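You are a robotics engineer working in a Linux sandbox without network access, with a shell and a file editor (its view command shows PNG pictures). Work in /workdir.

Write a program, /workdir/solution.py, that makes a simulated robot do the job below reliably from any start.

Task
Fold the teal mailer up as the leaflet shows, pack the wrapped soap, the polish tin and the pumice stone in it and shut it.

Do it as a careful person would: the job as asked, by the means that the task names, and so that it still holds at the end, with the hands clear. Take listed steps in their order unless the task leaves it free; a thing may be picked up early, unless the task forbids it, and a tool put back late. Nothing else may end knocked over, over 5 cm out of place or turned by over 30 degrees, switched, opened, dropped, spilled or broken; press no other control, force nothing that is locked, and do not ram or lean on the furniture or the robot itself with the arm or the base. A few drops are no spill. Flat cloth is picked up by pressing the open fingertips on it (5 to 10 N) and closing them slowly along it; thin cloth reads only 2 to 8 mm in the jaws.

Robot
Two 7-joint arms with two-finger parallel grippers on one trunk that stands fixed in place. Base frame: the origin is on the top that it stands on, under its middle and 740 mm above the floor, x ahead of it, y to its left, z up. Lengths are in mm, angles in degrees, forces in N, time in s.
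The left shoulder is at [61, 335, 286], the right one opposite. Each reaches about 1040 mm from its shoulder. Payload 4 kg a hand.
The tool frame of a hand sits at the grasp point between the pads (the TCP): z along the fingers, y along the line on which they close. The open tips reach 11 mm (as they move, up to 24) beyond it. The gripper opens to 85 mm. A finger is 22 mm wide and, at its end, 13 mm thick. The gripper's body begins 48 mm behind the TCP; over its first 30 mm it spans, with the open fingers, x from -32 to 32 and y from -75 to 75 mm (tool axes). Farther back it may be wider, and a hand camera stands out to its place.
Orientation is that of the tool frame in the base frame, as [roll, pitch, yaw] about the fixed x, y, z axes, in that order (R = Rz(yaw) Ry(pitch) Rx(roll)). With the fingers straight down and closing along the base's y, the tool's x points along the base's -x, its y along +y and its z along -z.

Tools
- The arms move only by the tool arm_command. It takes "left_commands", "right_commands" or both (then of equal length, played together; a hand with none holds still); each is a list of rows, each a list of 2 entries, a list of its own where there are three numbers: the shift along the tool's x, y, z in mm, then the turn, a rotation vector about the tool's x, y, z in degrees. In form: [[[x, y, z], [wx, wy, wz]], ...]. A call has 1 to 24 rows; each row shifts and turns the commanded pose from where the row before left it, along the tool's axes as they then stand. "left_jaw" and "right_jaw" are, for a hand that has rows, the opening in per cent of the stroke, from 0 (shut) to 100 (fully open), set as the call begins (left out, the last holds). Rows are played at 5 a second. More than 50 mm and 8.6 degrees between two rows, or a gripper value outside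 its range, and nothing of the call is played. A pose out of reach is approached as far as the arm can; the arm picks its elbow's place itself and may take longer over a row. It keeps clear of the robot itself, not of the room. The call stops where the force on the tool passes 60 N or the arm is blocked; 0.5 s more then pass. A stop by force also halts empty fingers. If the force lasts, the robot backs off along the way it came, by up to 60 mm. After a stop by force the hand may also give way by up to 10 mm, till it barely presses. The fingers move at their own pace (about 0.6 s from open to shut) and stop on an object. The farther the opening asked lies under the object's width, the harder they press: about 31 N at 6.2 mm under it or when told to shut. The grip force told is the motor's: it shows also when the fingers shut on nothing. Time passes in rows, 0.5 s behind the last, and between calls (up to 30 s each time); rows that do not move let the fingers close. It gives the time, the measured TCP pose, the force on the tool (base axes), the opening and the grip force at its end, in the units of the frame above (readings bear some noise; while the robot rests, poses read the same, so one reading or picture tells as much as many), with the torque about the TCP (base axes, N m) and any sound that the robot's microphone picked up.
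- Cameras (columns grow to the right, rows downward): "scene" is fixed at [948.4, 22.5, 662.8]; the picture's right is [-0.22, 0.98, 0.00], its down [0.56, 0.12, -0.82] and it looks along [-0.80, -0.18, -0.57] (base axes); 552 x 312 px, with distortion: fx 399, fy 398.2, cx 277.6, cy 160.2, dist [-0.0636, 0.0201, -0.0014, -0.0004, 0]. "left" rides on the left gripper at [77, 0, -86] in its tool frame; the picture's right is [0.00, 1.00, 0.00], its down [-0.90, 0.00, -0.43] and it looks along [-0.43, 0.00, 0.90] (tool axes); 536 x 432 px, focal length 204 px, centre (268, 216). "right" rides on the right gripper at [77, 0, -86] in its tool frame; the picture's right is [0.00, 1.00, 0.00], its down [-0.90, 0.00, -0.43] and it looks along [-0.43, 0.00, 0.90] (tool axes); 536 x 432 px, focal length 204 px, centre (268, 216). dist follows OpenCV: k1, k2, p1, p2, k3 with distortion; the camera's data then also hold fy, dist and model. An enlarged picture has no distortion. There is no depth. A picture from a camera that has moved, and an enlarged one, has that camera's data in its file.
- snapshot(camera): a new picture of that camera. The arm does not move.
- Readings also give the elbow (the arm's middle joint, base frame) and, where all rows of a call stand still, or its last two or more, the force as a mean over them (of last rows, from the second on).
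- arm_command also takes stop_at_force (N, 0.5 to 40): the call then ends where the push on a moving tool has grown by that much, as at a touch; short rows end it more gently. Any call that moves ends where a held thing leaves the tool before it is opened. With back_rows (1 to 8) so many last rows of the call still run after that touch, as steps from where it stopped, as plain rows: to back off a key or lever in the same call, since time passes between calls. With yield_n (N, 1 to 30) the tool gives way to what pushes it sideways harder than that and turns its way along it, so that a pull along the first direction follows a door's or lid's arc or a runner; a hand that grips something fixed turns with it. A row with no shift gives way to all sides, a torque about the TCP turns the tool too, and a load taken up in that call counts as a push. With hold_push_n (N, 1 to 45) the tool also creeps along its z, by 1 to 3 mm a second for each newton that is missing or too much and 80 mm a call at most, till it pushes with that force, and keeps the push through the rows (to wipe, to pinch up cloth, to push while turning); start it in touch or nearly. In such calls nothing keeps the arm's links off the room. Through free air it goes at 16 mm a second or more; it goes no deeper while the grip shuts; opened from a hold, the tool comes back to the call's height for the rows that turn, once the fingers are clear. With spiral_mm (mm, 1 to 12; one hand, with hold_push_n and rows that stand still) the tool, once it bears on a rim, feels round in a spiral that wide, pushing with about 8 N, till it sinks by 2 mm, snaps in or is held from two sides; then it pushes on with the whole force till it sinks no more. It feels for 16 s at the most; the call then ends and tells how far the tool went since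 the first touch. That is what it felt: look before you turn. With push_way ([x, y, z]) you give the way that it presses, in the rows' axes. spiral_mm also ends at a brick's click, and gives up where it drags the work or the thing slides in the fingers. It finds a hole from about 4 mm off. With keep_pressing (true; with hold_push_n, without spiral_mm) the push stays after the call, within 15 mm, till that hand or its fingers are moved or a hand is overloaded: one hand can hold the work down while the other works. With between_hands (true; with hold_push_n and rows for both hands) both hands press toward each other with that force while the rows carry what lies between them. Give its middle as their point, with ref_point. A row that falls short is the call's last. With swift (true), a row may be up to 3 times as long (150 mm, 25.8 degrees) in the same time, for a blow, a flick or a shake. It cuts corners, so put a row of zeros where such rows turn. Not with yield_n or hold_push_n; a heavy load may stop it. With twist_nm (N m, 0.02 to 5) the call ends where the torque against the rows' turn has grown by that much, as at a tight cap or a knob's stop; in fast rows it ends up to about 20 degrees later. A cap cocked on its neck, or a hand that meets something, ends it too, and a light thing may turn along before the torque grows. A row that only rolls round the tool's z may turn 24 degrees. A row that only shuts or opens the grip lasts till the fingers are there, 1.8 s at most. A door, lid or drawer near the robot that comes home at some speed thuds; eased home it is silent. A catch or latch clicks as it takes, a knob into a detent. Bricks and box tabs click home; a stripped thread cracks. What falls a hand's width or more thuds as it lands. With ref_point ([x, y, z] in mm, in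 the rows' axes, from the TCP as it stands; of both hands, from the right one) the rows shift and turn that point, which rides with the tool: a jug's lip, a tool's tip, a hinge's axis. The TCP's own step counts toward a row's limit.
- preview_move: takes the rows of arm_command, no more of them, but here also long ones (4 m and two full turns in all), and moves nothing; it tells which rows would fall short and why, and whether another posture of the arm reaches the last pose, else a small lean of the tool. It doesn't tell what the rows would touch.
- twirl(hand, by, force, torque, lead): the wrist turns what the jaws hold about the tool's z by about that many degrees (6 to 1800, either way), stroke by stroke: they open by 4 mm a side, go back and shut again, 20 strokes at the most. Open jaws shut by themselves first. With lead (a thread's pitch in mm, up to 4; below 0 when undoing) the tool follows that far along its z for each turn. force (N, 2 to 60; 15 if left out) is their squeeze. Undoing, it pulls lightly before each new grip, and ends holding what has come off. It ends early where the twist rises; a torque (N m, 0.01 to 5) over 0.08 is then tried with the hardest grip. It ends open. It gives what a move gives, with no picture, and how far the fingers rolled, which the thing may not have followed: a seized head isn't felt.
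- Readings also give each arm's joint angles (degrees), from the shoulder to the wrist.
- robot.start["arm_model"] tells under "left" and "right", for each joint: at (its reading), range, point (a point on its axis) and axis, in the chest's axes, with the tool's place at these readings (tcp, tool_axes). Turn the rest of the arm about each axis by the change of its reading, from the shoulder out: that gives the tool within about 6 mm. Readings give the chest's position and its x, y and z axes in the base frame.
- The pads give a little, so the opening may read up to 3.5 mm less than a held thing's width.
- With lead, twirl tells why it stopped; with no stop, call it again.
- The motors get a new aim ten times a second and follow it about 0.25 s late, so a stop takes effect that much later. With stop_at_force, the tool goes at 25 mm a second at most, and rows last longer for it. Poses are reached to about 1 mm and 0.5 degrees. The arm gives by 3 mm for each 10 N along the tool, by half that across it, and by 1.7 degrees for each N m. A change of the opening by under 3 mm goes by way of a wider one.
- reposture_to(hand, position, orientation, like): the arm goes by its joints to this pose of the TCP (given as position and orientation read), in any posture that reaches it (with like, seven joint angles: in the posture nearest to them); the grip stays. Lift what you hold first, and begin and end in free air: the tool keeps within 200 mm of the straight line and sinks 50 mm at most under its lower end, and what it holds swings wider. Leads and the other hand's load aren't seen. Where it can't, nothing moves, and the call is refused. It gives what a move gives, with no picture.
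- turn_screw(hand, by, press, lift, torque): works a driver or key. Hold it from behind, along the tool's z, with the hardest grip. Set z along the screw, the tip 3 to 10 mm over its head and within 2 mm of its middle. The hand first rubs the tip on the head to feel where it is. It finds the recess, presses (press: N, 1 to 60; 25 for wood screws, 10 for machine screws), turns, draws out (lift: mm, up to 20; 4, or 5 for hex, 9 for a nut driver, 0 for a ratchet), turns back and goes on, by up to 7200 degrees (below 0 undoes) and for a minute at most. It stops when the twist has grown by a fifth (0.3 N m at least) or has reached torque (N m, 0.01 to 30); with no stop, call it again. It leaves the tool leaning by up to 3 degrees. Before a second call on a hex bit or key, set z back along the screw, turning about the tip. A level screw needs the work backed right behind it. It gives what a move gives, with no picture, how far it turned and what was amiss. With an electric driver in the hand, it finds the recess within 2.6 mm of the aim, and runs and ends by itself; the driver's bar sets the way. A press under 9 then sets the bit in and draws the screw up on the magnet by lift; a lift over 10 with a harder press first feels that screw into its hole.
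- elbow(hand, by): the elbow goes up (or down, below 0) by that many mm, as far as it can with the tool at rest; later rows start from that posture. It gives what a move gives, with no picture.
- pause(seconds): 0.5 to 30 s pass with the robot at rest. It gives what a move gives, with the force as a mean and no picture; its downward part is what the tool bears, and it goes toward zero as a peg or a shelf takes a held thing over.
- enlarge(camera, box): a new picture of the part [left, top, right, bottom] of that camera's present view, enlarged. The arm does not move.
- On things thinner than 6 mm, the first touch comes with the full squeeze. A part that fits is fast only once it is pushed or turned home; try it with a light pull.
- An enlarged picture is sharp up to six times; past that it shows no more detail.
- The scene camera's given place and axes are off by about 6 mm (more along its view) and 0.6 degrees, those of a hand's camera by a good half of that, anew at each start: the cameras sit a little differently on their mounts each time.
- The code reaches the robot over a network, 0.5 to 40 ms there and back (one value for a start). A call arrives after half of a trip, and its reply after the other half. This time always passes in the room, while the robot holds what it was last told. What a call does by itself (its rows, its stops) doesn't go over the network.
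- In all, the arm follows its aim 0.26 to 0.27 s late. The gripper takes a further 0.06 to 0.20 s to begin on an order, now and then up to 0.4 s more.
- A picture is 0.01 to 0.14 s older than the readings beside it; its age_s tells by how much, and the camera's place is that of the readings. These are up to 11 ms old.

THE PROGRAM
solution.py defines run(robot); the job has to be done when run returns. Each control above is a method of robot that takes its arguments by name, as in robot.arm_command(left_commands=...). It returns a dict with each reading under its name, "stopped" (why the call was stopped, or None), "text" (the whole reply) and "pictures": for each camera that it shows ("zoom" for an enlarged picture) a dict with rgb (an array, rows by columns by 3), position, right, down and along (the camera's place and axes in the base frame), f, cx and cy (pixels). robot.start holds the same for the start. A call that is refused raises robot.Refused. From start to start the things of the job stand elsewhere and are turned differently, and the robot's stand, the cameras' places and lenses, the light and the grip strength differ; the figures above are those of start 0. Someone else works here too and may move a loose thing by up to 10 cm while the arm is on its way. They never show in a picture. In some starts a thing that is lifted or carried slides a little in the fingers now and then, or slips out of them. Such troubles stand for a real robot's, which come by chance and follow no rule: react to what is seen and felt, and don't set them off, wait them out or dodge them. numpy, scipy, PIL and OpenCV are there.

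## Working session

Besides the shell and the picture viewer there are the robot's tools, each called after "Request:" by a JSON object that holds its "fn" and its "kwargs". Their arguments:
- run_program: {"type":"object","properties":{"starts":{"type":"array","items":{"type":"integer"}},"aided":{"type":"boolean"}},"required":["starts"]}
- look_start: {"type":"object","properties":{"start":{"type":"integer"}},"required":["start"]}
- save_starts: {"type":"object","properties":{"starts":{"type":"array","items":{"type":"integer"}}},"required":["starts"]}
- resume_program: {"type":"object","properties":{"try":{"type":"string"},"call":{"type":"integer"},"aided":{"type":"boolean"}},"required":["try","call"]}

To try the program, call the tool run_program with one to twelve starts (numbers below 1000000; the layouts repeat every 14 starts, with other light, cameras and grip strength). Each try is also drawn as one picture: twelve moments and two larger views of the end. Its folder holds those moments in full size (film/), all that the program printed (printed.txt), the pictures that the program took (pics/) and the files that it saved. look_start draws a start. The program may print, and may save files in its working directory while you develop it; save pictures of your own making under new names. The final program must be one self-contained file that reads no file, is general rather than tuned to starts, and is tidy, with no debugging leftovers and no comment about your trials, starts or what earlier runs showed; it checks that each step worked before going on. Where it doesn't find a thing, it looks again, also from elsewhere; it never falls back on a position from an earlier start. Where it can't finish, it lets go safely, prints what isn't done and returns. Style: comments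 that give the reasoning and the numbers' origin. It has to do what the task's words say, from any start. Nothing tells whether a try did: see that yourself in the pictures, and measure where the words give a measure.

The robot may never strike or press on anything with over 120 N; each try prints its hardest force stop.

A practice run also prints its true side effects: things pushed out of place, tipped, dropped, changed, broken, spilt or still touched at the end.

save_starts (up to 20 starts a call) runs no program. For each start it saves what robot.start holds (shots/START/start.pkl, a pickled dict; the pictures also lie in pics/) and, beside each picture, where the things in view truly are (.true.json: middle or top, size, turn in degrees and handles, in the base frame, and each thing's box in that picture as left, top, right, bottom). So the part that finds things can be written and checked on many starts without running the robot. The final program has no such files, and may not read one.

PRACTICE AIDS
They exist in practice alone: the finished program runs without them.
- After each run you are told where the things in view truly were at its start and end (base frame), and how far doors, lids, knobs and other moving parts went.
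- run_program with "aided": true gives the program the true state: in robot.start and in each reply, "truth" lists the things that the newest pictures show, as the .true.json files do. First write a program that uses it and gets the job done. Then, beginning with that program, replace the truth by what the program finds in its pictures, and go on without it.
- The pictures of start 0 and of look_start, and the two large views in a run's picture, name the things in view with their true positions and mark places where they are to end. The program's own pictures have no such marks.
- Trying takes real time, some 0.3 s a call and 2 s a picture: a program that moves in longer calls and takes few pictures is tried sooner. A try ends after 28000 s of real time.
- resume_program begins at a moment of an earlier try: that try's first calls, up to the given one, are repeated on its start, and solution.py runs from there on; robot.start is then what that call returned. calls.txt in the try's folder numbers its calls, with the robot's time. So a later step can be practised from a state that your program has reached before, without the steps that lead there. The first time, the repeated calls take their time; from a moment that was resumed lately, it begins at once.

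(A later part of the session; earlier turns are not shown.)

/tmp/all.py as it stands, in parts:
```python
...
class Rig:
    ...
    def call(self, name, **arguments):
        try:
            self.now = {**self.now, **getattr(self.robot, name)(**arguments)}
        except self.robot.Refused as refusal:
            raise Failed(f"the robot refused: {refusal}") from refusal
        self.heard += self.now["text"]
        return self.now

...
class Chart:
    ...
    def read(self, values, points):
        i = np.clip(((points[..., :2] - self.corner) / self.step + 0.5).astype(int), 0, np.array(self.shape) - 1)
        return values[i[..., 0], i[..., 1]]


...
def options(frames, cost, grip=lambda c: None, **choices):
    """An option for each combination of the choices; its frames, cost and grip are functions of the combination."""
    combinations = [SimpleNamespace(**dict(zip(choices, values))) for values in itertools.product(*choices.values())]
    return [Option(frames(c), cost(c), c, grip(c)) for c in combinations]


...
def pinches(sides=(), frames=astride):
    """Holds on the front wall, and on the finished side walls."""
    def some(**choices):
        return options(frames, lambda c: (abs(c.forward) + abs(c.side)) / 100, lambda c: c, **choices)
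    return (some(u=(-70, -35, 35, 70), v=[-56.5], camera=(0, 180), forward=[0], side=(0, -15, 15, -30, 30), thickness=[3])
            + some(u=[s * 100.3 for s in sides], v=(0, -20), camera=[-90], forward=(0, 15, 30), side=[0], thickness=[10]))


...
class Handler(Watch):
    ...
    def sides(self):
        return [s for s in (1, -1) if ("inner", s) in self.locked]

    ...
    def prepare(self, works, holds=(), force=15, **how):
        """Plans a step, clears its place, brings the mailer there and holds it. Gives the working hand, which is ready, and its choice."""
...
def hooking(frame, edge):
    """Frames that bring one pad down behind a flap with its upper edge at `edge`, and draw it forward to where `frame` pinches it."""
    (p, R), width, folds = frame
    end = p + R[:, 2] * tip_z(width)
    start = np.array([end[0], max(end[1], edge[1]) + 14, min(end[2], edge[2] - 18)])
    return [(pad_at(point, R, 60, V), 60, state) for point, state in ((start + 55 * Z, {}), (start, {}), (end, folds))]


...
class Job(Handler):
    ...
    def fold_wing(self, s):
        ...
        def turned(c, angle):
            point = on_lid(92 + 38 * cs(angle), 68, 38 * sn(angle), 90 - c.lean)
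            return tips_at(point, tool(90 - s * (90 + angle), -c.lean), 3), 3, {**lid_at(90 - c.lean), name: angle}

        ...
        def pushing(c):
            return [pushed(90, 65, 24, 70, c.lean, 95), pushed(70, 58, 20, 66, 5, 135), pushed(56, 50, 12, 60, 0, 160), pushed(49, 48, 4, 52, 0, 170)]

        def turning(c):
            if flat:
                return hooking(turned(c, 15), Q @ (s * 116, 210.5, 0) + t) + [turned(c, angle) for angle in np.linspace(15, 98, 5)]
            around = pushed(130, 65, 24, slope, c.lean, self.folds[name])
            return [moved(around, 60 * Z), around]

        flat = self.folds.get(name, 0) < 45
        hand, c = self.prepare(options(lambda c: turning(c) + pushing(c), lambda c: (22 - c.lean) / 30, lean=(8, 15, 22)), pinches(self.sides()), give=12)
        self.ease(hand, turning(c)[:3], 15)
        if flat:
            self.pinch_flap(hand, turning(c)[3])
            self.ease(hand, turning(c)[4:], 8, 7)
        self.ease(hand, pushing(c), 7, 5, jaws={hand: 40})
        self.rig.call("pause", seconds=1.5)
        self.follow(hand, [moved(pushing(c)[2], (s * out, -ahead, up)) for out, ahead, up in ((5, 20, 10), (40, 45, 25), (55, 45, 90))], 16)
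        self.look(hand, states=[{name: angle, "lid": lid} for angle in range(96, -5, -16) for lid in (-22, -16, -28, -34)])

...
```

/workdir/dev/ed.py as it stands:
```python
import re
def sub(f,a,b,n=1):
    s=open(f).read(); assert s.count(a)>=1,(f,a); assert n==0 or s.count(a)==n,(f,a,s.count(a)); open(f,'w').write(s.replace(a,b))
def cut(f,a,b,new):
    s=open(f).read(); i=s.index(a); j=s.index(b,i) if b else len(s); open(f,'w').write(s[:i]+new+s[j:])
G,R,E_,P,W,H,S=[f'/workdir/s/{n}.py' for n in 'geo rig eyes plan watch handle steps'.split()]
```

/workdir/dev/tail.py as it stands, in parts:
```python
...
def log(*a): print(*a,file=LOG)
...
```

```bash
cd /workdir; cat > /tmp/p3.py <<'F'
exec(open('dev/ed.py').read())
sub(S,"hooking(turned(c, 15), Q @ (s * 116, 210.5, 0) + t) + [turned(c, angle) for angle in np.linspace(15, 98, 5)]","hooking(turned(c, c.first), Q @ (s * 116, 210.5, 0) + t) + [turned(c, angle) for angle in np.linspace(c.first, 98, 5)]")
sub(S,"""        hand, c = self.prepare(options(lambda c: turning(c) + pushing(c), lambda c: (22 - c.lean) / 30, lean=(8, 15, 22)), pinches(self.sides()), give=12)
""","""        works = options(lambda c: turning(c) + pushing(c), lambda c: (22 - c.lean) / 50 + (c.first - 22) / 100, lean=(8, 15, 22), first=(22, 36))
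        hand, c = self.prepare(works, pinches(self.sides()))
""")
F
python3 /tmp/p3.py;  OMP_NUM_THREADS=1 python3 dev/sim.py 11 -v | tail -12;  ./b; (OMP_NUM_THREADS=1 nohup python3 dev/sim.py 0 2 5 6 7 12 13 -v -t > /tmp/simA.txt 2>&1 &)
```

```text
  h the polish tin aside 0.00 l 0s
      plan 0.73 at [296.3  24.   90. ] stay right [pit=0 tur=-90] hold [None] 0.0s
  pack the pumice stone  0.73 r 1s
      plan 1.10 at [296.3  24.   90. ] stay left [lea=8 fir=36] hold [u=-100.3 v=-20 cam=-90 for=0 sid=0] 1.8s
  fold the first wing    1.10 l 2s
      plan 0.85 at [296.3  24.   90. ] stay right [lea=8 fir=22] hold [u=35 v=-56.5 cam=0 for=0 sid=15] 0.8s
  fold the second wing   0.85 r 1s
      plan 0.60 at [296.3  24.   90. ] stay right [u=-30 cam=0 sid=-15] hold [u=35 v=-56.5 cam=0 for=0 sid=15] 0.5s
  fold the tuck flap     0.60 r 0s
      plan 0.55 at [296.3  24.   90. ] stay left [u=30 cam=180 sid=0] hold [s=-1 for=15] 0.3s
  shut the lid           0.55 l 0s
  cpu 55 robot 523
built
```

Request:
{"fn": "run_program", "kwargs": {"starts": [31,32,36,39], "aided": true}}

```text
start 31: the program ran to its end; ended at 594 s after 598 calls; force stops 0; side effects: none; picture: runs/065_start31/film.png
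truly, at the start (base frame, mm): teal mailer middle [266.0, -64.0, 2.0], turned 79.0 degrees; wrapped soap middle [292.0, 239.0, 9.0], turned -12.0 degrees; teal mailer inside top [263.0, -63.0, 3.0], turned 79.0 degrees; polish tin middle [206.0, 323.0, 9.0], turned -16.0 degrees; pumice stone middle [157.0, 201.0, 9.0], turned 19.0 degrees; teal mailer right front ear middle [375.0, 42.0, 2.0], turned to -0.0 degrees (shut 90.0, open 0.0); teal mailer front wall middle [352.0, -81.0, 2.0], turned to -0.0 degrees (shut 90.0, open 0.0); teal mailer right outer wall middle [292.0, 67.0, 2.0], turned to 0.0 degrees (shut 90.0, open 0.0); teal mailer right wall top middle [299.0, 100.0, 2.0], turned to 0.0 degrees (shut 90.0, open 0.0); teal mailer left front ear middle [326.0, -203.0, 2.0], turned to -0.0 degrees (shut 90.0, open 0.0); teal mailer right inner wall middle [306.0, 133.0, 2.0], turned to 0.0 degrees (shut 90.0, open 0.0); terminal cap middle [295.0, 395.0, 13.0], turned 90.0 degrees; terminal cap middle [295.0, 450.0, 13.0], turned 90.0 degrees; teal mailer left outer wall middle [240.0, -196.0, 2.0], turned to -0.0 degrees (shut 90.0, open 0.0); brass thumb nut middle [295.0, 515.0, 18.0], turned 90.0 degrees; teal mailer right back ear middle [207.0, 75.0, 2.0], turned to 0.0 degrees (shut 90.0, open 0.0)
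truly, at the end (base frame, mm): teal mailer middle [284.0, -98.0, 2.0], turned 89.0 degrees; wrapped soap middle [292.0, 239.0, 9.0], turned -12.0 degrees; teal mailer inside top [280.0, -98.0, 3.0], turned 89.0 degrees; polish tin middle [206.0, 323.0, 9.0], turned -16.0 degrees; pumice stone middle [157.0, 201.0, 9.0], turned 19.0 degrees; tall peg middle [225.0, -495.0, 59.0], turned 90.0 degrees; ball finial middle [298.0, -498.0, 17.0], turned 90.0 degrees; tall peg middle [225.0, -438.0, 59.0], turned 90.0 degrees; ball finial middle [298.0, -438.0, 17.0], turned 90.0 degrees; tall peg middle [160.0, -495.0, 59.0], turned 90.0 degrees; tall peg middle [160.0, -438.0, 59.0], turned 90.0 degrees; terminal cap middle [295.0, 395.0, 13.0], turned 90.0 degrees; drainer frame middle [225.0, -700.0, 20.0], turned 90.0 degrees; terminal cap middle [295.0, 450.0, 13.0], turned 90.0 degrees; teal mailer left inner wall middle [281.0, -299.0, 2.0], turned to -0.0 degrees (shut 90.0, open 0.0); brass thumb nut middle [295.0, 515.0, 18.0], turned 90.0 degrees
truly, parts that move: teal mailer right front ear turns from 90 (shut) to 0 (open) degrees: -0 at the start, -51.1 to 162.4 on the way, 90.6 at the end; teal mailer front wall turns from 90 (shut) to 0 (open) degrees: -0 at the start, -0 to 152.7 on the way, 77.4 at the end; teal mailer right outer wall turns from 90 (shut) to 0 (open) degrees: 0 at the start, 0 to 1.1 on the way, 0 at the end; teal mailer right wall top turns from 90 (shut) to 0 (open) degrees: 0 at the start, 0 to 0.3 on the way, 0.2 at the end; teal mailer left front ear turns from 90 (shut) to 0 (open) degrees: -0 at the start, -51.1 to -0 on the way, -26.1 at the end; teal mailer right inner wall turns from 90 (shut) to 0 (open) degrees: 0 at the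 start, 0 to 0.2 on the way, 0.2 at the end; teal mailer left outer wall turns from 90 (shut) to 0 (open) degrees: -0 at the start, -0 to 2.4 on the way, 0.1 at the end; teal mailer right back ear turns from 90 (shut) to 0 (open) degrees: 0 at the start, -16.2 to 168.3 on the way, 93.9 at the end
Could not fold the first front ear: the left hand finds no way
Could not roll the first side wall: the left hand finds no way
Could not roll the first side wall: the left hand finds no way
Could not roll the first side wall: the left hand finds no way
Could not roll the first side wall: the left hand finds no way
Not done: roll the first side wall, fold the second front ear, fold the second back ear, roll the second side wall, pack the wrapped soap, push the wrapped soap aside, pack the polish tin, push the polish tin aside, pack the pumice stone, fold the first wing, fold the second wing, fold the tuck flap, shut the lid
calls 598 pics 90 t 594 cpu 59

start 32: the program ran to its end; ended at 1110 s after 929 calls; force stops 0; side effects: heat boot1 tipped; heat nut tipped; set box on the floor; set soap on the floor; set polish on the floor; set pumice on the floor; picture: runs/065_start32/film.png
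truly, at the start (base frame, mm): teal mailer middle [242.0, -51.0, 2.0], turned 87.0 degrees; wrapped soap middle [254.0, 326.0, 9.0], turned -8.0 degrees; teal mailer inside top [238.0, -51.0, 3.0], turned 87.0 degrees; polish tin middle [112.0, 192.0, 9.0], turned 178.0 degrees; pumice stone middle [16.0, 200.0, 9.0], turned -90.0 degrees; teal mailer right front ear middle [334.0, 69.0, 2.0], turned to -0.0 degrees (shut 90.0, open 0.0); brass thumb nut middle [345.0, 565.0, 18.0], turned 90.0 degrees; teal mailer front wall middle [329.0, -56.0, 2.0], turned to 0.0 degrees (shut 90.0, open 0.0); terminal cap middle [345.0, 500.0, 13.0], turned 90.0 degrees; teal mailer right outer wall middle [249.0, 83.0, 2.0], turned to -0.0 degrees (shut 90.0, open 0.0); teal mailer right wall top middle [250.0, 116.0, 2.0], turned to 0.0 degrees (shut 90.0, open 0.0); terminal cap middle [345.0, 445.0, 13.0], turned 90.0 degrees; teal mailer right inner wall middle [252.0, 150.0, 2.0], turned to 0.0 degrees (shut 90.0, open 0.0); anode seal middle [280.0, 565.0, 16.0], turned 90.0 degrees; heater flange middle [285.0, 695.0, 94.0], turned 90.0 degrees; clamp bar middle [282.0, 473.0, 14.0], turned 90.0 degrees
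truly, at the end (base frame, mm): teal mailer middle [443.0, 383.0, -683.0], turned -94.0 degrees; wrapped soap middle [626.0, 615.0, -722.0], turned 76.0 degrees; teal mailer inside top [446.0, 382.0, -687.0], turned -94.0 degrees; polish tin middle [562.0, 570.0, -731.0], turned 45.0 degrees; pumice stone middle [608.0, 532.0, -731.0], turned -101.0 degrees; flange cover middle [155.0, 890.0, 37.0], turned 90.0 degrees; tall peg middle [275.0, -445.0, 59.0], turned 90.0 degrees; tall peg middle [275.0, -388.0, 59.0], turned 90.0 degrees; ball finial middle [348.0, -448.0, 17.0], turned 90.0 degrees; heater flange middle [285.0, 695.0, 94.0], turned 90.0 degrees; ball finial middle [348.0, -388.0, 17.0], turned 90.0 degrees; tall peg middle [210.0, -445.0, 59.0], turned 90.0 degrees; tall peg middle [210.0, -388.0, 59.0], turned 90.0 degrees; anode rod middle [125.0, 560.0, 60.0], turned 90.0 degrees; heater flange leaflet middle [-89.0, 695.0, 133.0], turned 90.0 degrees; drainer frame middle [275.0, -650.0, 20.0], turned 90.0 degrees
truly, parts that move: teal mailer right front ear turns from 90 (shut) to 0 (open) degrees: -0 at the start, -56.5 to 160 on the way, 86.2 at the end; teal mailer front wall turns from 90 (shut) to 0 (open) degrees: 0 at the start, 0 to 154.3 on the way, 89.4 at the end; teal mailer right outer wall turns from 90 (shut) to 0 (open) degrees: -0 at the start, -7.4 to 90.4 on the way, 51.4 at the end; teal mailer right wall top turns from 90 (shut) to 0 (open) degrees: 0 at the start, 0 to 79.6 on the way, 40.3 at the end; teal mailer right inner wall turns from 90 (shut) to 0 (open) degrees: 0 at the start, 0 to 121.3 on the way, 70.7 at the end; teal mailer left front ear turns from 90 (shut) to 0 (open) degrees: -0 at the start, -56.5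 to 165.9 on the way, 89.5 at the end; teal mailer left inner wall turns from 90 (shut) to 0 (open) degrees: 0 at the start, 0 to 108.1 on the way, 99.5 at the end; teal mailer left wall top turns from 90 (shut) to 0 (open) degrees: 0 at the start, -0.1 to 87.8 on the way, 79.7 at the end
Could not fold the first back ear: the card jams
Could not shut the lid: the card jams
Could not shut the lid: the mailer is not to be made out
Could not shut the lid: the mailer is not to be made out
Could not shut the lid: the mailer is not to be made out
Not done: shut the lid
calls 929 pics 183 t 1110 cpu 92

start 36: the program ran to its end; ended at 1236 s after 991 calls; force stops 0; side effects: none; picture: runs/065_start36/film.png
truly, at the start (base frame, mm): teal mailer middle [213.0, -69.0, 2.0], turned 106.0 degrees; wrapped soap middle [300.0, 222.0, 9.0], turned -36.0 degrees; teal mailer inside top [209.0, -70.0, 3.0], turned 106.0 degrees; polish tin middle [181.0, 285.0, 9.0], turned 132.0 degrees; pumice stone middle [47.0, 163.0, 9.0], turned -20.0 degrees; teal mailer front wall middle [296.0, -44.0, 2.0], turned to 0.0 degrees (shut 90.0, open 0.0); teal mailer right front ear middle [260.0, 75.0, 2.0], turned to -0.0 degrees (shut 90.0, open 0.0); teal mailer left front ear middle [330.0, -164.0, 2.0], turned to -0.0 degrees (shut 90.0, open 0.0); brass thumb nut middle [295.0, 515.0, 18.0], turned 90.0 degrees; teal mailer right outer wall middle [175.0, 60.0, 2.0], turned to -0.0 degrees (shut 90.0, open 0.0); teal mailer right wall top middle [166.0, 93.0, 2.0], turned to 0.0 degrees (shut 90.0, open 0.0); terminal cap middle [295.0, 395.0, 13.0], turned 90.0 degrees; teal mailer left outer wall middle [251.0, -197.0, 2.0], turned to -0.0 degrees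 (shut 90.0, open 0.0); teal mailer right inner wall middle [157.0, 125.0, 2.0], turned to 0.0 degrees (shut 90.0, open 0.0); teal mailer left wall top middle [260.0, -230.0, 2.0], turned to 0.0 degrees (shut 90.0, open 0.0); teal mailer back wall middle [129.0, -93.0, 2.0], turned to -0.0 degrees (shut 90.0, open 0.0)
truly, at the end (base frame, mm): terminal cap middle [295.0, 395.0, 13.0], turned 90.0 degrees; terminal cap middle [295.0, 450.0, 13.0], turned 90.0 degrees; clamp bar middle [232.0, 423.0, 14.0], turned 90.0 degrees; brass thumb nut middle [295.0, 515.0, 18.0], turned 90.0 degrees; heating element middle [155.0, 395.0, 68.0], turned 90.0 degrees; teal mailer left wall top middle [285.0, -62.0, 63.0], turned to 80.5 degrees (shut 90.0, open 0.0); heating element middle [155.0, 460.0, 68.0], turned 90.0 degrees; teal mailer left front ear middle [313.0, -46.0, 31.0], turned to 89.6 degrees (shut 90.0, open 0.0); anode seal middle [230.0, 515.0, 16.0], turned 90.0 degrees; teal mailer left outer wall middle [287.0, -65.0, 32.0], turned to 89.6 degrees (shut 90.0, open 0.0); teal mailer left inner wall middle [283.0, -59.0, 34.0], turned to 98.7 degrees (shut 90.0, open 0.0); teal mailer right wall top middle [185.0, 111.0, 63.0], turned to 76.9 degrees (shut 90.0, open 0.0); teal mailer front wall middle [284.0, 53.0, 32.0], turned to 89.1 degrees (shut 90.0, open 0.0); teal mailer tuck flap middle [281.0, 51.0, 31.0], turned to 88.4 degrees (shut 90.0, open 0.0); teal mailer right outer wall middle [183.0, 114.0, 32.0], turned to 89.7 degrees (shut 90.0, open 0.0); teal mailer right inner wall middle [186.0, 108.0, 34.0], turned to 102.2 degrees (shut 90.0, open 0.0)
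truly, parts that move: teal mailer front wall turns from 90 (shut) to 0 (open) degrees: 0 at the start, 0 to 150.1 on the way, 89.1 at the end; teal mailer right front ear turns from 90 (shut) to 0 (open) degrees: -0 at the start, -40.9 to 165.8 on the way, 89.5 at the end; teal mailer left front ear turns from 90 (shut) to 0 (open) degrees: -0 at the start, -40.9 to 168 on the way, 89.6 at the end; teal mailer right outer wall turns from 90 (shut) to 0 (open) degrees: -0 at the start, -8.9 to 91 on the way, 89.7 at the end; teal mailer right wall top turns from 90 (shut) to 0 (open) degrees: 0 at the start, 0 to 82.8 on the way, 76.9 at the end; teal mailer left outer wall turns from 90 (shut) to 0 (open) degrees: -0 at the start, -0 to 90.4 on the way, 89.6 at the end; teal mailer right inner wall turns from 90 (shut) to 0 (open) degrees: 0 at the start, -0.1 to 122.5 on the way, 102.2 at the end; teal mailer left wall top turns from 90 (shut) to 0 (open) degrees: 0 at the start, 0 to 88.7 on the way, 80.5 at the end
Could not fold the first back ear: the card jams
Could not fold the first back ear: the card jams
Could not roll the first side wall: the side wall's tabs did not catch
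Could not roll the first side wall: the side wall's tabs did not catch
calls 991 pics 196 t 1236 cpu 93

start 39: the program ran to its end; ended at 1018 s after 799 calls; force stops 0; side effects: none; picture: runs/065_start39/film.png
truly, at the start (base frame, mm): teal mailer middle [258.0, -1.0, 2.0], turned 102.0 degrees; wrapped soap middle [321.0, 319.0, 9.0], turned -66.0 degrees; teal mailer inside top [254.0, -2.0, 3.0], turned 102.0 degrees; polish tin middle [186.0, 361.0, 9.0], turned -163.0 degrees; pumice stone middle [4.0, 225.0, 9.0], turned -121.0 degrees; terminal cap middle [345.0, 445.0, 13.0], turned 90.0 degrees; terminal cap middle [345.0, 500.0, 13.0], turned 90.0 degrees; heating element middle [205.0, 445.0, 68.0], turned 90.0 degrees; teal mailer front wall middle [343.0, 16.0, 2.0], turned to 0.0 degrees (shut 90.0, open 0.0); brass thumb nut middle [345.0, 565.0, 18.0], turned 90.0 degrees; heating element middle [205.0, 510.0, 68.0], turned 90.0 degrees; clamp bar middle [282.0, 473.0, 14.0], turned 90.0 degrees; teal mailer right front ear middle [316.0, 138.0, 2.0], turned to -0.0 degrees (shut 90.0, open 0.0); anode seal middle [280.0, 565.0, 16.0], turned 90.0 degrees; teal mailer right outer wall middle [231.0, 130.0, 2.0], turned to -0.0 degrees (shut 90.0, open 0.0); teal mailer left front ear middle [367.0, -106.0, 2.0], turned to -0.0 degrees (shut 90.0, open 0.0)
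truly, at the end (base frame, mm): tall peg middle [275.0, -445.0, 59.0], turned 90.0 degrees; tall peg middle [275.0, -388.0, 59.0], turned 90.0 degrees; ball finial middle [348.0, -448.0, 17.0], turned 90.0 degrees; ball finial middle [348.0, -388.0, 17.0], turned 90.0 degrees; terminal cap middle [345.0, 445.0, 13.0], turned 90.0 degrees; tall peg middle [210.0, -445.0, 59.0], turned 90.0 degrees; tall peg middle [210.0, -388.0, 59.0], turned 90.0 degrees; heating element middle [205.0, 445.0, 68.0], turned 90.0 degrees; teal mailer right wall top middle [322.0, 103.0, 63.0], turned to 86.6 degrees (shut 90.0, open 0.0); clamp bar middle [282.0, 473.0, 14.0], turned 90.0 degrees; teal mailer right inner wall middle [323.0, 100.0, 33.0], turned to 92.7 degrees (shut 90.0, open 0.0); heating element middle [205.0, 510.0, 68.0], turned 90.0 degrees; brass thumb nut middle [345.0, 565.0, 18.0], turned 90.0 degrees; drainer frame middle [275.0, -650.0, 20.0], turned 90.0 degrees; anode seal middle [280.0, 565.0, 16.0], turned 90.0 degrees; cutlery pot middle [112.0, -422.0, 48.0], turned 90.0 degrees
truly, parts that move: teal mailer front wall turns from 90 (shut) to 0 (open) degrees: 0 at the start, 0 to 146.4 on the way, 90.7 at the end; teal mailer right front ear turns from 90 (shut) to 0 (open) degrees: -0 at the start, -27.7 to 166.9 on the way, 89.5 at the end; teal mailer right outer wall turns from 90 (shut) to 0 (open) degrees: -0 at the start, -8.3 to 90.5 on the way, 89.5 at the end; teal mailer left front ear turns from 90 (shut) to 0 (open) degrees: -0 at the start, -27.7 to 165.1 on the way, 90.1 at the end; teal mailer left inner wall turns from 90 (shut) to 0 (open) degrees: 0 at the start, 0 to 111.8 on the way, 96.4 at the end; teal mailer left wall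 top turns from 90 (shut) to 0 (open) degrees: 0 at the start, -0.4 to 90.9 on the way, 82.9 at the end; teal mailer left outer wall turns from 90 (shut) to 0 (open) degrees: -0 at the start, -0 to 90.5 on the way, 89.6 at the end; teal mailer back wall turns from 90 (shut) to 0 (open) degrees: -0 at the start, -0 to 120 on the way, 88.9 at the end
Could not fold the first back ear: the card jams
Could not pack the pumice stone: the right hand finds no way
calls 799 pics 158 t 1018 cpu 83
```

```bash
cd /workdir; cat > sm <<'F'
#!/bin/bash
# sm RUN... : summary of attempts, failures and big forces
for r in "$@"; do echo "## $r"; awk '/^===/{k=$2; name=$0; sub(/ call.*/,"",name); sub(/=== /,"",name)} /^FAILED/{print name " :: " $0} /packed \(/{pk=$0} {if(match($0,/ F\[[-0-9,]*\]/)&&$3!="bear"&&$3!="bring"&&$3!="bite"){split(substr($0,RSTART+3,RLENGTH-4),f,","); m=sqrt(f[1]^2+f[2]^2+f[3]^2); if(m>mx[name]){mx[name]=m; ln[name]=$1" "$3}}} END{for(n in mx) if(mx[n]>24 && n!~/front wall|back wall/) print "   force",n,int(mx[n]),ln[n]; print pk}' runs/$r/log.txt | cut -c1-190; done
F
chmod +x sm; ./sm 065_start31 065_start32 065_start36 065_start39
```

```text
## 065_start31
6 fold the first front ear :: FAILED the left hand finds no way
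9 roll the first side wall :: FAILED the left hand finds no way
10 roll the first side wall :: FAILED the left hand finds no way
11 roll the first side wall :: FAILED the left hand finds no way
12 roll the first side wall :: FAILED the left hand finds no way

## 065_start32
7 fold the first back ear :: FAILED the card jams
21 shut the lid :: FAILED the card jams
22 shut the lid :: FAILED the mailer is not to be made out
23 shut the lid :: FAILED the mailer is not to be made out
24 shut the lid :: FAILED the mailer is not to be made out
   packed (' soap', [56.0, 6.0], [12.0], -91) ('h tin', [-51.0, -3.0], [12.0], -236) ('stone', [-0.0, 4.0], [12.0], -270)
## 065_start36
7 fold the first back ear :: FAILED the card jams
8 fold the first back ear :: FAILED the card jams
10 roll the first side wall :: FAILED the side wall's tabs did not catch
11 roll the first side wall :: FAILED the side wall's tabs did not catch
   force 10 roll the first side wall 24 406 roll
   packed (' soap', [53.0, 6.0], [12.0], -268) ('h tin', [-51.0, -3.0], [12.0], -258) ('stone', [2.0, 3.0], [12.0], -269)
## 065_start39
7 fold the first back ear :: FAILED the card jams
17 pack the pumice stone :: FAILED the right hand finds no way
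   packed (' soap', [54.0, 5.0], [12.0], -90) ('h tin', [-53.0, 2.0], [12.0], -191) ('stone', [4.0, 7.0], [12.0], -269)
```

View /workdir/runs/065_start39/film.png

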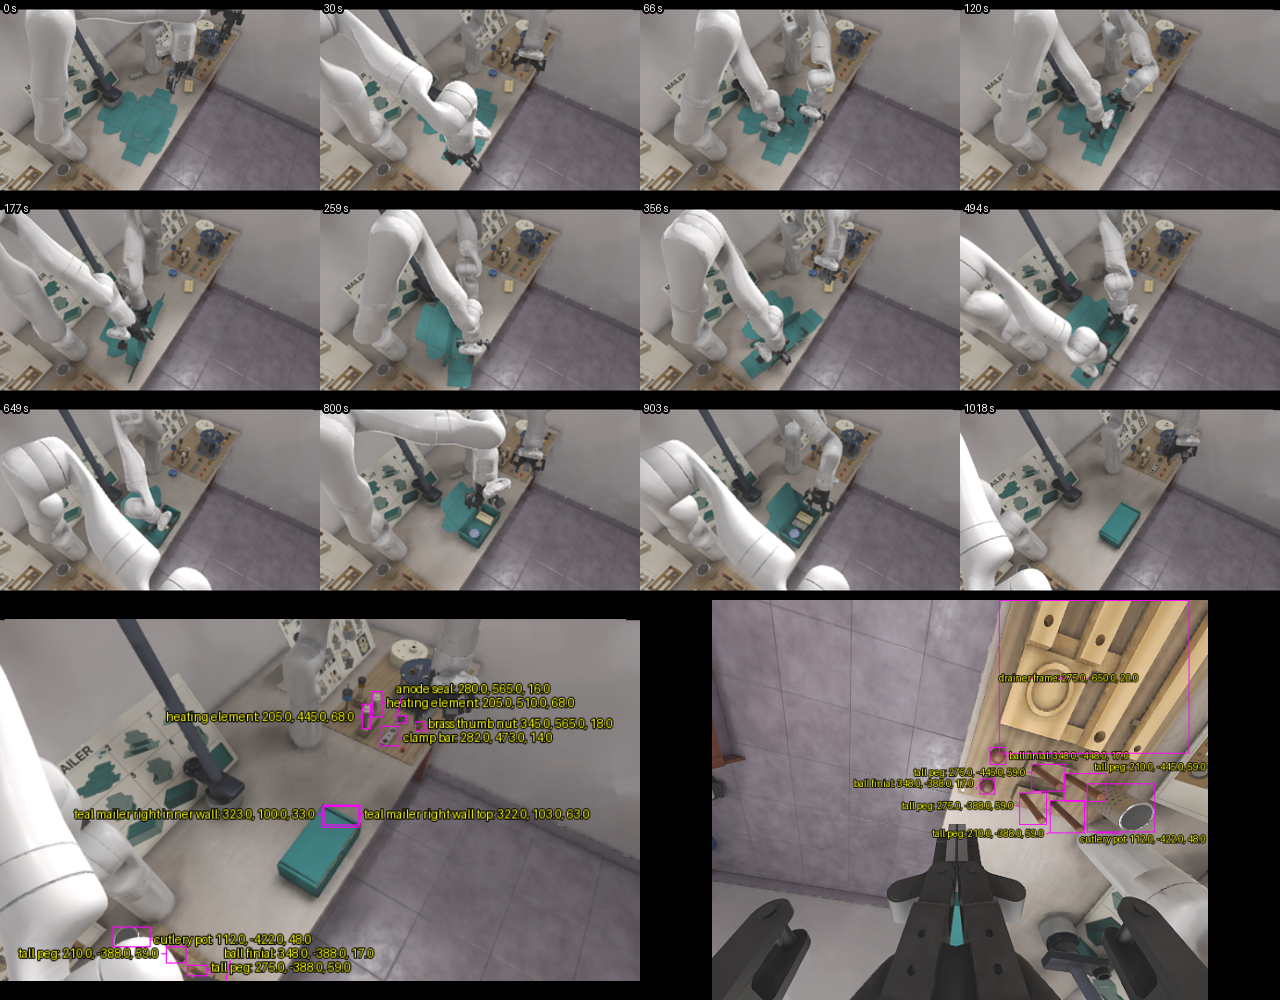

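```bash
cd /workdir; W=190 ./lg 065_start32 20 21 | grep -v "elbow\| bear " | head -50
```

```text
=== 20 fold the tuck flap call 675 t 850 cpu 73
 plan 0.47 at [295.6 68.6 104.1] stay right [u=0 cam=180 sid=-15] hold [u=35 v=-56.5 cam=0 for=0 sid=15] 0.3s
 look#682 [298.7 70.7 104. ] [-1,-1],-0.0 share 0.87 bw=84/83 l=-21/-31 rlw=101/96 llw=96/96 0.1s
683 860s ease (lF[-1,1,13]) R[-2,80,191] F[0,0,0] w60.0 [-1,-1],-0.0 l=-10 
684 861s pinch_flap (lF[-1,3,15]) R[-2,108,187] F[2,-5,-1] w3.4 [-2,1],-0.0,tilt2 tf=18 l=-19 
685 864s ease (lF[-1,4,12]) R[-3,143,136] F[1,3,4] w3.4 [-2,1],-0.0 tf=102 l=-49 
686 867s fold_tuck L[34,-55,27] F[-1,3,15] w3.3 R[-3,143,136] F[0,2,4] w3.4 [-2,1],-0.0 
687 869s fold_tuck (lF[-1,4,13]) R[-2,107,180] F[2,-2,0] w3.4 [-2,0],-0.0,tilt2 tf=53 l=-23 
688 870s fold_tuck (lF[0,3,14]) R[-5,105,188] F[0,0,0] w70.2 [-2,0],-0.0 
689 871s fold_tuck (lF[-2,3,13]) R[-24,75,251] F[0,1,1] w70.2 [-2,0],-0.0 
 look#691 [297.5 70.6 104.3] [-2,-1],-0.3 share 0.90 bw=83/83 l=-22/-23 rlw=100/96 llw=96/96 tf=55/53 0.2s
=== 21 shut the lid call 691 t 871 cpu 74
 plan 0.40 at [297.5 70.6 104.3] stay left [u=30 cam=180 sid=0] hold [s=-1 for=0] 0.3s
693 874s let_go L[36,-58,29] F[1,0,0] w43.8 [0,-2],-0.3 
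694 875s let_go L[52,-58,87] F[0,-1,0] w43.8 [0,-2],-0.3 
 look#709 [298.9 72.5 104.3] [-1,0],-0.3 share 0.77 bw=83/83 l=-23/-23 rlw=101/96 llw=96/96 tf=55/53 0.1s
710 887s take R[-107,0,63] F[0,1,4] w0.1 [-1,0],-0.3 
 look#720 [299. 71.7 104.1] [-1,0],-0.1 share 0.60 bw=83/83 l=-23/-23 rlw=101/96 llw=97/96 tf=56/53 0.3s
721 903s ease L[29,54,176] F[0,-1,4] w50.1 (rF[0,2,28]) [-1,-1],-0.1 tf=85 l=-0 bw=91 
722 907s ease L[30,7,121] F[1,3,6] w44.8 [0,-18],-0.1 tf=130 l=8 riw=80 STOP stopped in row 15 (left hand): the force on the tool changed by as much as was asked; the commanded pose now lies
FAILED the card jams
723 908s recover L[30,5,122] F[1,-2,2] w51.8 [0,-22],-0.1 tf=116 l=3 STOP stopped in row 2 (left hand): the held thing left the tool 
724 908s recover R[-106,-2,62] F[0,0,0] w0.1 [0,-22],-0.1 
725 910s recover L[29,5,197] F[0,0,-3] w52.5 [14,5],-1.1,tilt27 tf=112 l=-15 bw=83 riw=71 
726 912s recover R[-125,-3,135] F[0,0,0] w0.1 [14,5],-1.1,tilt27 
 look#764 [299. 71.7 104.1] [206,-204],15.9,tilt24 share 0.03 bw=83/83 l=-23/-18 rlw=101/95 llw=97/95 tf=56/112 3.4s
```

```bash
cd /workdir; for a in "32 7" "36 7" "36 8" "39 7" "36 9" "39 8" "32 8"; do set -- $a; W=150 ./lg 065_start$1 $2 | grep -B1 "fold_ear\|stay" | grep -v "^--\| bear \|===\|bring\|elbow" | tail -5 | cut -c1-165| sed 's/stopped in//; s/(left hand).*//'; echo; done
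```

```text
 look#216 [294.9 -98.2 75.1] [0,0],-0.1 share 0.95 fw=93/90 rfe=93/89 lfe=-31/-29 bw=75/72 rbe=-12/-12 lbe=-12/-12 l=-32/-28 0.2s
 plan 0.47 at [294.9 -98.2 75.1] stay left [las=15 tur=90 sid=30 ahe=15 for=10] hold [u=-70 v=-56.5 cam=180 for=0 sid=0] 2.0s

 look#216 [249.4 -96. 74.5] [1,2],0.5 share 0.95 fw=94/90 rfe=93/93 lfe=-19/-19 bw=78/75 rbe=-16/-12 lbe=-13/-12 l=-33/-28 0.2s
 plan 0.97 at [249.4 -96. 74.5] stay left [las=15 tur=90 sid=30 ahe=30 for=10] hold [u=-70 v=-56.5 cam=180 for=0 sid=0] 3.1s

 plan 0.80 at [251. -99.7 73.7] stay left [las=15 tur=90 sid=30 ahe=15 for=10] hold [u=-70 v=-56.5 cam=180 for=0 sid=0] 2.0s

 look#211 [291.9 -95.6 75.4] [1,0],-0.4 share 0.92 fw=95/90 rfe=93/93 lfe=-12/-12 bw=78/75 rbe=-19/-20 lbe=-19/-20 l=-37/-30 0.2s
 plan 0.66 at [291.9 -95.6 75.4] stay left [las=15 tur=90 sid=30 ahe=15 for=10] hold [u=-70 v=-56.5 cam=180 for=0 sid=0] 2.2s

 plan 0.87 at [ 255.9 -103.6 72.1] stay left [las=15 tur=0 sid=30 ahe=15 for=10] hold [u=-70 v=-56.5 cam=180 for=0 sid=0] 2.3s
345 457s ease L[65,38,21] F[1,-1,1] w0.0 (rF[-2,1,14]) [1,1],-0.3 rbe=162 bw=72 
346 460s fold_ear L[65,37,21] F[0,0,0] w0.0 R[-68,-55,26] F[-2,1,14] w2.9 [1,1],-0.3 
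347 462s fold_ear L[133,27,83] F[0,-1,-1] w0.0 (rF[-2,1,13]) [1,1],-0.3 rbe=91 

 plan 0.72 at [ 296. -100. 74.3] stay left [las=15 tur=45 sid=30 ahe=15 for=10] hold [u=-70 v=-56.5 cam=180 for=0 sid=0] 1.8s
287 374s ease L[65,37,21] F[0,0,1] w0.0 (rF[-1,0,12]) [-1,0],0.1 rbe=162 bw=76 
288 376s fold_ear L[65,37,21] F[1,-1,1] w0.0 R[-70,-56,25] F[-1,0,12] w2.9 [-1,0],0.1 bw=74 
289 378s fold_ear L[132,27,83] F[0,0,-1] w0.0 (rF[-2,1,13]) [-1,0],0.1 rbe=91 

 plan 0.67 at [ 295.5 -100.8 74.5] stay left [las=15 tur=0 sid=15 ahe=15 for=10] hold [u=-70 v=-56.5 cam=180 for=0 sid=0] 1.7s
295 368s ease L[64,38,19] F[0,-1,0] w0.0 (rF[-1,1,12]) [1,0],0.3 rbe=165 bw=72 
296 371s fold_ear L[64,38,19] F[0,0,0] w0.0 R[-65,-57,27] F[0,2,12] w2.9 [1,0],0.3 
297 373s fold_ear L[131,28,81] F[-1,1,0] w0.0 (rF[-1,1,11]) [1,0],0.3 rbe=92 
```

```bash
cd /workdir; for a in "32 7" "36 7" "36 8" "39 7"; do set -- $a; W=250 ./lg 065_start$1 $2 | grep " ease " | sed 's/stopped in//; s/(left hand).*//'; done; grep -h -A40 "=== .* second back ear" runs/065_start3[269]/log.txt | grep "stay\|===" | cut -c1-130 | head; echo; W=250 ./lg 065_start39 22 23 | grep -A14 "=== .*shut" | head -3;  grep -h -A30 "=== .* shut the" runs/065_start3[69]/log.txt | grep "ease\|plan\|look\| shut " | sed 's/  */ /g' | cut -c1-170
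```

```text
225 291s ease L[138,41,29] F[2,2,1] w0.0 [-4,-4],-0.9,tilt2 rbe=27 row=-7 rlw=-5 low=2 bw=108 STOP  row 22 
224 314s ease L[144,41,21] F[1,3,1] w0.0 [-1,-5],-1.7,tilt2 rbe=22 row=-9 rwt=3 riw=3 low=2 STOP  row 21 
285 384s ease L[144,39,21] F[2,2,1] w0.0 [-2,-4],-1.2,tilt2 rbe=26 row=-7 STOP  row 19 
223 303s ease L[140,36,27] F[2,2,2] w0.0 [-5,-6],-1.2,tilt2 rbe=28 row=-8 rwt=2 rlw=-1 riw=2 low=2 bw=108 STOP  row 22 
=== 11 fold the second back ear call 418 t 505 cpu 43
   plan 0.78 at [281.9  24.5 120.8] stay right [las=15 tur=0 sid=30 ahe=15 for=10] hold [u=100.3 v=0 cam=-90 for=0 sid=0] 1.6s
=== 12 roll the second side wall call 439 t 549 cpu 56
   plan 0.22 at [282.4  23.  120. ] stay right [for=0 sid=15] hold [u=100.3 v=0 cam=-90 for=0 sid=0] 0.3s
=== 14 fold the second back ear call 661 t 821 cpu 70
   plan 0.48 at [237.4   0.3 119.6] stay right [las=15 tur=0 sid=30 ahe=15 for=10] hold [u=100.3 v=-20 cam=-90 for=0 sid=0] 1.5s
=== 15 roll the second side wall call 682 t 858 cpu 77
   plan 0.25 at [234.8  -0.4 120.2] stay right [for=0 sid=15] hold [u=100.3 v=-20 cam=-90 for=0 sid=0] 0.3s
=== 11 fold the second back ear call 409 t 514 cpu 49
   plan 1.34 at [322.4   0.4  90.1] stay right [las=15 tur=90 sid=30 ahe=40 for=10] hold [u=100.3 v=0 cam=-90 for=0 sid=0] 7.3s

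=== 22 shut the lid call 755 t 958 cpu 82
 plan 0.40 at [322.3 2.7 90.2] stay left [u=30 cam=180 sid=0] hold [s=-1 for=0] 0.2s
756 959s bear L[32,-57,25] F[-1,1,3] w3.0 [-1,-1],-0.2,tilt1 
=== 24 shut the lid call 932 t 1167 cpu 91
 plan 0.81 at [235.9 24. 120. ] left [u=30 cam=180 sid=0] hold [s=-1 for=0] 0.8s
 look#948 [247.3 22.3 105.5] dM=[2, -4],-0.5 share 0.70 bw=89/83 l=-30/-24 rlw=101/97 llw=96/97 tf=52/54 0.1s
 look#953 [234.8 21.9 120.1] dM=[2, -1],-0.1 share 0.69 bw=87/83 l=-28/-23 rlw=100/97 llw=96/97 tf=52/54 0.2s
 plan 0.40 at [234.8 21.9 120.1] stay left [u=30 cam=180 sid=0] hold [s=-1 for=0] 0.2s
 look#961 [233.5 23.2 120.2] dM=[0, -2],-0.2 share 0.88 bw=85/83 l=-25/-23 rlw=100/97 llw=96/97 tf=52/54 0.1s
 look#972 [230.9 23. 119.8] dM=[-1, -4],0.2 share 0.76 bw=85/83 l=-24/-23 rlw=100/97 llw=97/97 tf=52/54 0.1s
973 1216s ease L[29,53,175] F[2,1,3] w50.0 (rF[-1,1,30]) dM=[-1, -4],0.2 tf=82 l=10 
=== 22 shut the lid call 755 t 958 cpu 82
 plan 0.40 at [322.3 2.7 90.2] stay left [u=30 cam=180 sid=0] hold [s=-1 for=0] 0.2s
 look#770 [323.1 3. 90.1] dM=[0, -1],-0.1 share 0.91 bw=83/84 l=-18/-20 rlw=102/97 llw=98/97 tf=52/51 0.1s
 look#779 [323.5 4.1 90.4] dM=[-1, 0],-0.4 share 0.84 bw=84/84 l=-21/-20 rlw=102/97 llw=99/97 tf=54/51 0.1s
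780 996s ease L[29,48,173] F[-1,-1,3] w49.8 (rF[-2,1,26]) dM=[-1, 0],-0.4 tf=80 l=14 
781 1001s ease L[31,-18,78] F[1,-4,2] w50.4 (rF[-1,1,24]) dM=[-1, 1],0.6 tf=107 l=76 
782 1003s ease L[30,-38,67] F[0,-1,2] w62.8 (rF[-2,1,24]) dM=[-1, 1],0.6 tf=92 l=88 
788 1008s shut L[31,-39,146] F[-1,-1,-1] w62.3 (rF[-2,1,24]) dM=[-1, 1],0.6 bw=89 
 look#791 [319.9 5. 90.6] dM=[-2, -3],0.4 share 0.88 bw=93/89 l=94/94 rlw=102/97 llw=99/97 tf=80/86 0.2s
```

```bash
cd /workdir; awk '/^===/{k=$2} k>=9' runs/065_start32/log.txt | grep "===\|r[iow][wt]=\|click\| packed" | grep -v "look#" | sed 's/  */ /g; s/dM=//; s/, /,/g;s/stopped in//; s/(left hand).*//' | cut -c1-140 | sed -n 10,60p;  W=150 ./lg 065_start32 9 | tail -16
```

```text
357 442s roll L[86,0,38] F[0,-1,3] w36.5 (rF[0,-1,9]) [-1,0],0.3 rwt=48 riw=87 rfe=91 rbe=93 
358 443s roll L[92,0,34] F[1,0,5] w25.2 (rF[-1,0,7]) [-1,0],0.3 rwt=46 riw=105 rbe=89 
359 445s roll L[94,19,40] F[-8,-9,10] w23.8 (rF[5,4,8]) [0,9],2.3 rwt=44 riw=110 
360 447s roll L[95,20,39] F[-7,-8,8] w21.3 (rF[4,4,7]) [0,9],2.3 riw=114 
362 450s roll L[95,18,38] F[1,-1,-2] w17.4 [-1,8],2.3 rwt=48 riw=116 STOP  row 3 
364 452s bear L[96,18,37] F[7,3,21] w16.2 [-1,8],2.3 rwt=51 
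365 452s bear L[96,18,37] F[8,4,23] w15.3 [-1,8],2.3 rwt=53 
366 453s bear L[97,17,33] F[9,1,18] w12.3 [-1,8],2.3 rwt=56 riw=119 bw=80 
367 454s bear L[98,17,29] F[8,1,17] w10.4 (rF[-4,1,1]) [-1,8],2.3 riw=121 
368 455s bear L[98,17,26] F[8,2,17] w10.1 [-1,8],2.3 rwt=57 
370 457s bear L[98,17,19] F[8,1,15] w9.8 [-2,8],2.3 rwt=60 
371 458s bear L[98,16,16] F[10,1,22] w9.8 [-2,8],2.3 riw=120 
373 459s bear L[98,16,14] F[11,2,31] w9.8 [-2,8],2.3 riw=117 rwt=63 bw=82 
374 460s bear L[98,16,14] F[11,2,34] w9.8 (rF[-5,0,1]) [-2,8],2.3 riw=115 rwt=65 
375 460s bear L[98,16,14] F[12,3,37] w9.8 [-2,8],2.3 riw=112 rwt=68 
376 461s bear L[98,16,13] F[13,3,37] w9.8 [-2,7],2.3 riw=109 rwt=71 
377 462s bear L[97,15,12] F[14,3,42] w9.8 (rF[-4,-1,0]) [-2,7],2.3 riw=104 rwt=76 
378 463s bear L[97,15,12] F[10,1,24] w10.2 [-2,7],2.3 riw=102 rwt=78 
383 467s roll L[94,17,16] F[1,-1,3] w44.0 [0,7],1.3 riw=104 rwt=75 
=== 10 fold the second front ear call 386 t 468 cpu 41
403 484s take L[101,0,28] F[0,0,0] w9.4 [0,-1],0.0 riw=106 
=== 11 fold the second back ear call 418 t 505 cpu 43
=== 12 roll the second side wall call 439 t 549 cpu 56
457 570s roll (lF[3,1,10]) R[-210,-28,10] F[0,0,0] w54.1 [1,-2],0.2 rwt=74 liw=12 lwt=4 
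475 606s roll R[-100,27,34] F[3,-2,0] w9.5 [0,1],-1.0 lwt=80 liw=100 : click,click STOP  row 3 (right hand): the force on the tool changed b
=== 13 pack the wrapped soap call 479 t 608 cpu 57
480 610s let_go L[100,-3,26] F[0,0,0] w44.2 [1,-3],-0.1 rwt=72 
 packed (' soap',[26.0,5.0],[12.0],-90)
=== 14 push the wrapped soap aside call 514 t 649 cpu 58
 packed (' soap',[55.0,5.0],[12.0],-90)
=== 15 pack the polish tin call 531 t 669 cpu 59
 packed (' soap',[55.0,5.0],[12.0],-90) ('h tin',[-25.0,-1.0],[12.0],-241)
=== 16 push the polish tin aside call 565 t 707 cpu 60
 packed (' soap',[55.0,5.0],[12.0],-90) ('h tin',[-51.0,-3.0],[12.0],-236)
=== 17 pack the pumice stone call 576 t 716 cpu 60
 packed (' soap',[56.0,6.0],[12.0],-91) ('h tin',[-51.0,-3.0],[12.0],-236) ('stone',[-0.0,4.0],[12.0],-270)
=== 18 fold the first wing call 605 t 743 cpu 62
626 776s ease L[115,31,134] F[1,1,0] w60.9 (rF[-2,1,15]) [2,-2],-1.5 rlw=10 riw=71 rwt=43 l=-10 
=== 19 fold the second wing call 633 t 789 cpu 69
649 816s travel R[-508,11,250] F[0,0,0] w44.2 [-1,-2],-0.5 row=51 
=== 20 fold the tuck flap call 675 t 850 cpu 73
=== 21 shut the lid call 691 t 871 cpu 74
722 907s ease L[30,7,121] F[1,3,6] w44.8 [0,-18],-0.1 tf=130 l=8 riw=80 STOP  row 15 
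725 910s recover L[29,5,197] F[0,0,-3] w52.5 [14,5],-1.1,tilt27 tf=112 l=-15 bw=83 riw=71 
729 916s travel R[-512,7,248] F[0,0,-1] w0.1 [14,5],-1.1,tilt27 rwt=40 
=== 22 shut the lid call 764 t 946 cpu 78
=== 23 shut the lid call 818 t 997 cpu 83
=== 24 shut the lid call 867 t 1044 cpu 87
370 457s bear L[98,17,19] F[8,1,15] w9.8 [-2,8],2.3 rwt=60 
371 458s bear L[98,16,16] F[10,1,22] w9.8 [-2,8],2.3 riw=120 
372 458s bear L[98,16,15] F[10,2,31] w9.8 [-2,8],2.3 
373 459s bear L[98,16,14] F[11,2,31] w9.8 [-2,8],2.3 riw=117 rwt=63 bw=82 
374 460s bear L[98,16,14] F[11,2,34] w9.8 (rF[-5,0,1]) [-2,8],2.3 riw=115 rwt=65 
375 460s bear L[98,16,14] F[12,3,37] w9.8 [-2,8],2.3 riw=112 rwt=68 
376 461s bear L[98,16,13] F[13,3,37] w9.8 [-2,7],2.3 riw=109 rwt=71 
377 462s bear L[97,15,12] F[14,3,42] w9.8 (rF[-4,-1,0]) [-2,7],2.3 riw=104 rwt=76 
378 463s bear L[97,15,12] F[10,1,24] w10.2 [-2,7],2.3 riw=102 rwt=78 
379 463s bear L[97,15,12] F[7,-2,7] w10.2 (rF[-5,0,1]) [-2,7],2.3 bw=83 
380 464s bear L[97,16,13] F[6,-1,3] w10.2 (rF[-5,0,1]) [-3,8],2.3,tilt1 
381 465s bear L[97,16,13] F[6,-2,3] w10.2 (rF[-6,1,1]) [-3,8],2.3,tilt1 
382 466s bear L[97,17,13] F[6,-3,0] w10.2 (rF[-6,1,1]) [-3,9],2.3,tilt1 
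383 467s roll L[94,17,16] F[1,-1,3] w44.0 [0,7],1.3 riw=104 rwt=75 
384 468s roll L[98,-32,80] F[0,1,0] w44.0 [0,6],1.3 
 look#386 [ 317.8 -102.5 91.1] [1,-1],-0.1 share 0.86 fw=90/89 rfe=94/90 lfe=-31/-29 bw=82/83 rbe=95/90 lbe=-15/-12 l=-28/-30 row=89/90 rwt=81/74 riw=
```

```bash
cd /workdir; for k in 10 11 12; do W=130 ./lg 065_start36 $k | awk '/roll L\[8[0-2],/{p=1} p' | grep -v "recover\|elbow\|look#" | sed 's/stopped in//; s/(left hand).*//; s/(rF[^)]*)//' | tail -n +4 | head -22; echo; done
```

```text
605 758s roll L[95,14,32] F[2,0,1] w23.6 [1,1],0.4 rwt=50 riw=108 STOP  row 7 
606 759s roll R[-69,-55,25] F[0,-1,9] w3.6 [1,2],0.4 
607 760s roll L[96,20,33] F[-2,0,0] w22.8 [1,2],0.4 STOP  row 3 
608 761s roll R[-69,-55,25] F[3,1,9] w3.6 [1,2],0.4 
609 762s roll L[99,27,33] F[-4,-2,-1] w22.8  [1,3],0.4 rwt=53 riw=111 
610 764s roll L[100,28,32] F[1,1,0] w9.8  [0,3],0.4 rwt=56 riw=122 row=90 
611 766s roll L[100,27,32] F[-3,-1,0] w10.5  [0,3],0.4 bw=80 
612 768s roll L[100,27,17] F[-2,1,-1] w10.5 [0,3],0.4 riw=121 rwt=58 STOP  row 6 
613 769s bear L[100,27,16] F[3,0,18] w9.7 [0,3],0.4 rwt=60 
614 770s bear L[100,27,16] F[6,2,22] w9.7 [0,3],0.4 riw=119 
615 770s bear L[100,27,16] F[6,1,27] w9.7 [0,3],0.4 rwt=62 
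616 771s bear L[100,27,16] F[6,2,31] w9.7 [0,3],0.4 riw=115 rwt=65 
617 772s bear L[100,27,16] F[7,2,31] w9.7 [0,3],0.4 
618 772s bear L[100,27,15] F[7,2,34] w9.7 [0,3],0.4 riw=111 rwt=69 bw=82 
619 773s bear L[100,27,14] F[7,2,38] w9.7 [0,3],0.4 riw=108 rwt=72 
620 774s bear L[100,27,14] F[7,3,39] w9.7 [0,3],0.4 riw=103 rwt=77 
621 775s bear L[100,26,14] F[8,2,41] w9.7 [0,3],0.4 riw=100 rwt=80 : click,click 
622 775s bear L[100,26,14] F[4,1,24] w9.7 [0,3],0.4 
623 776s bear L[100,26,14] F[2,0,8] w9.7 [0,3],0.4 
624 777s bear L[100,27,14] F[1,0,3] w9.7 [0,3],0.4 
625 778s roll L[100,26,17] F[0,-1,5] w44.2 [0,3],0.4 
626 780s roll L[100,-23,78] F[0,0,0] w44.2 [0,2],0.4 
```

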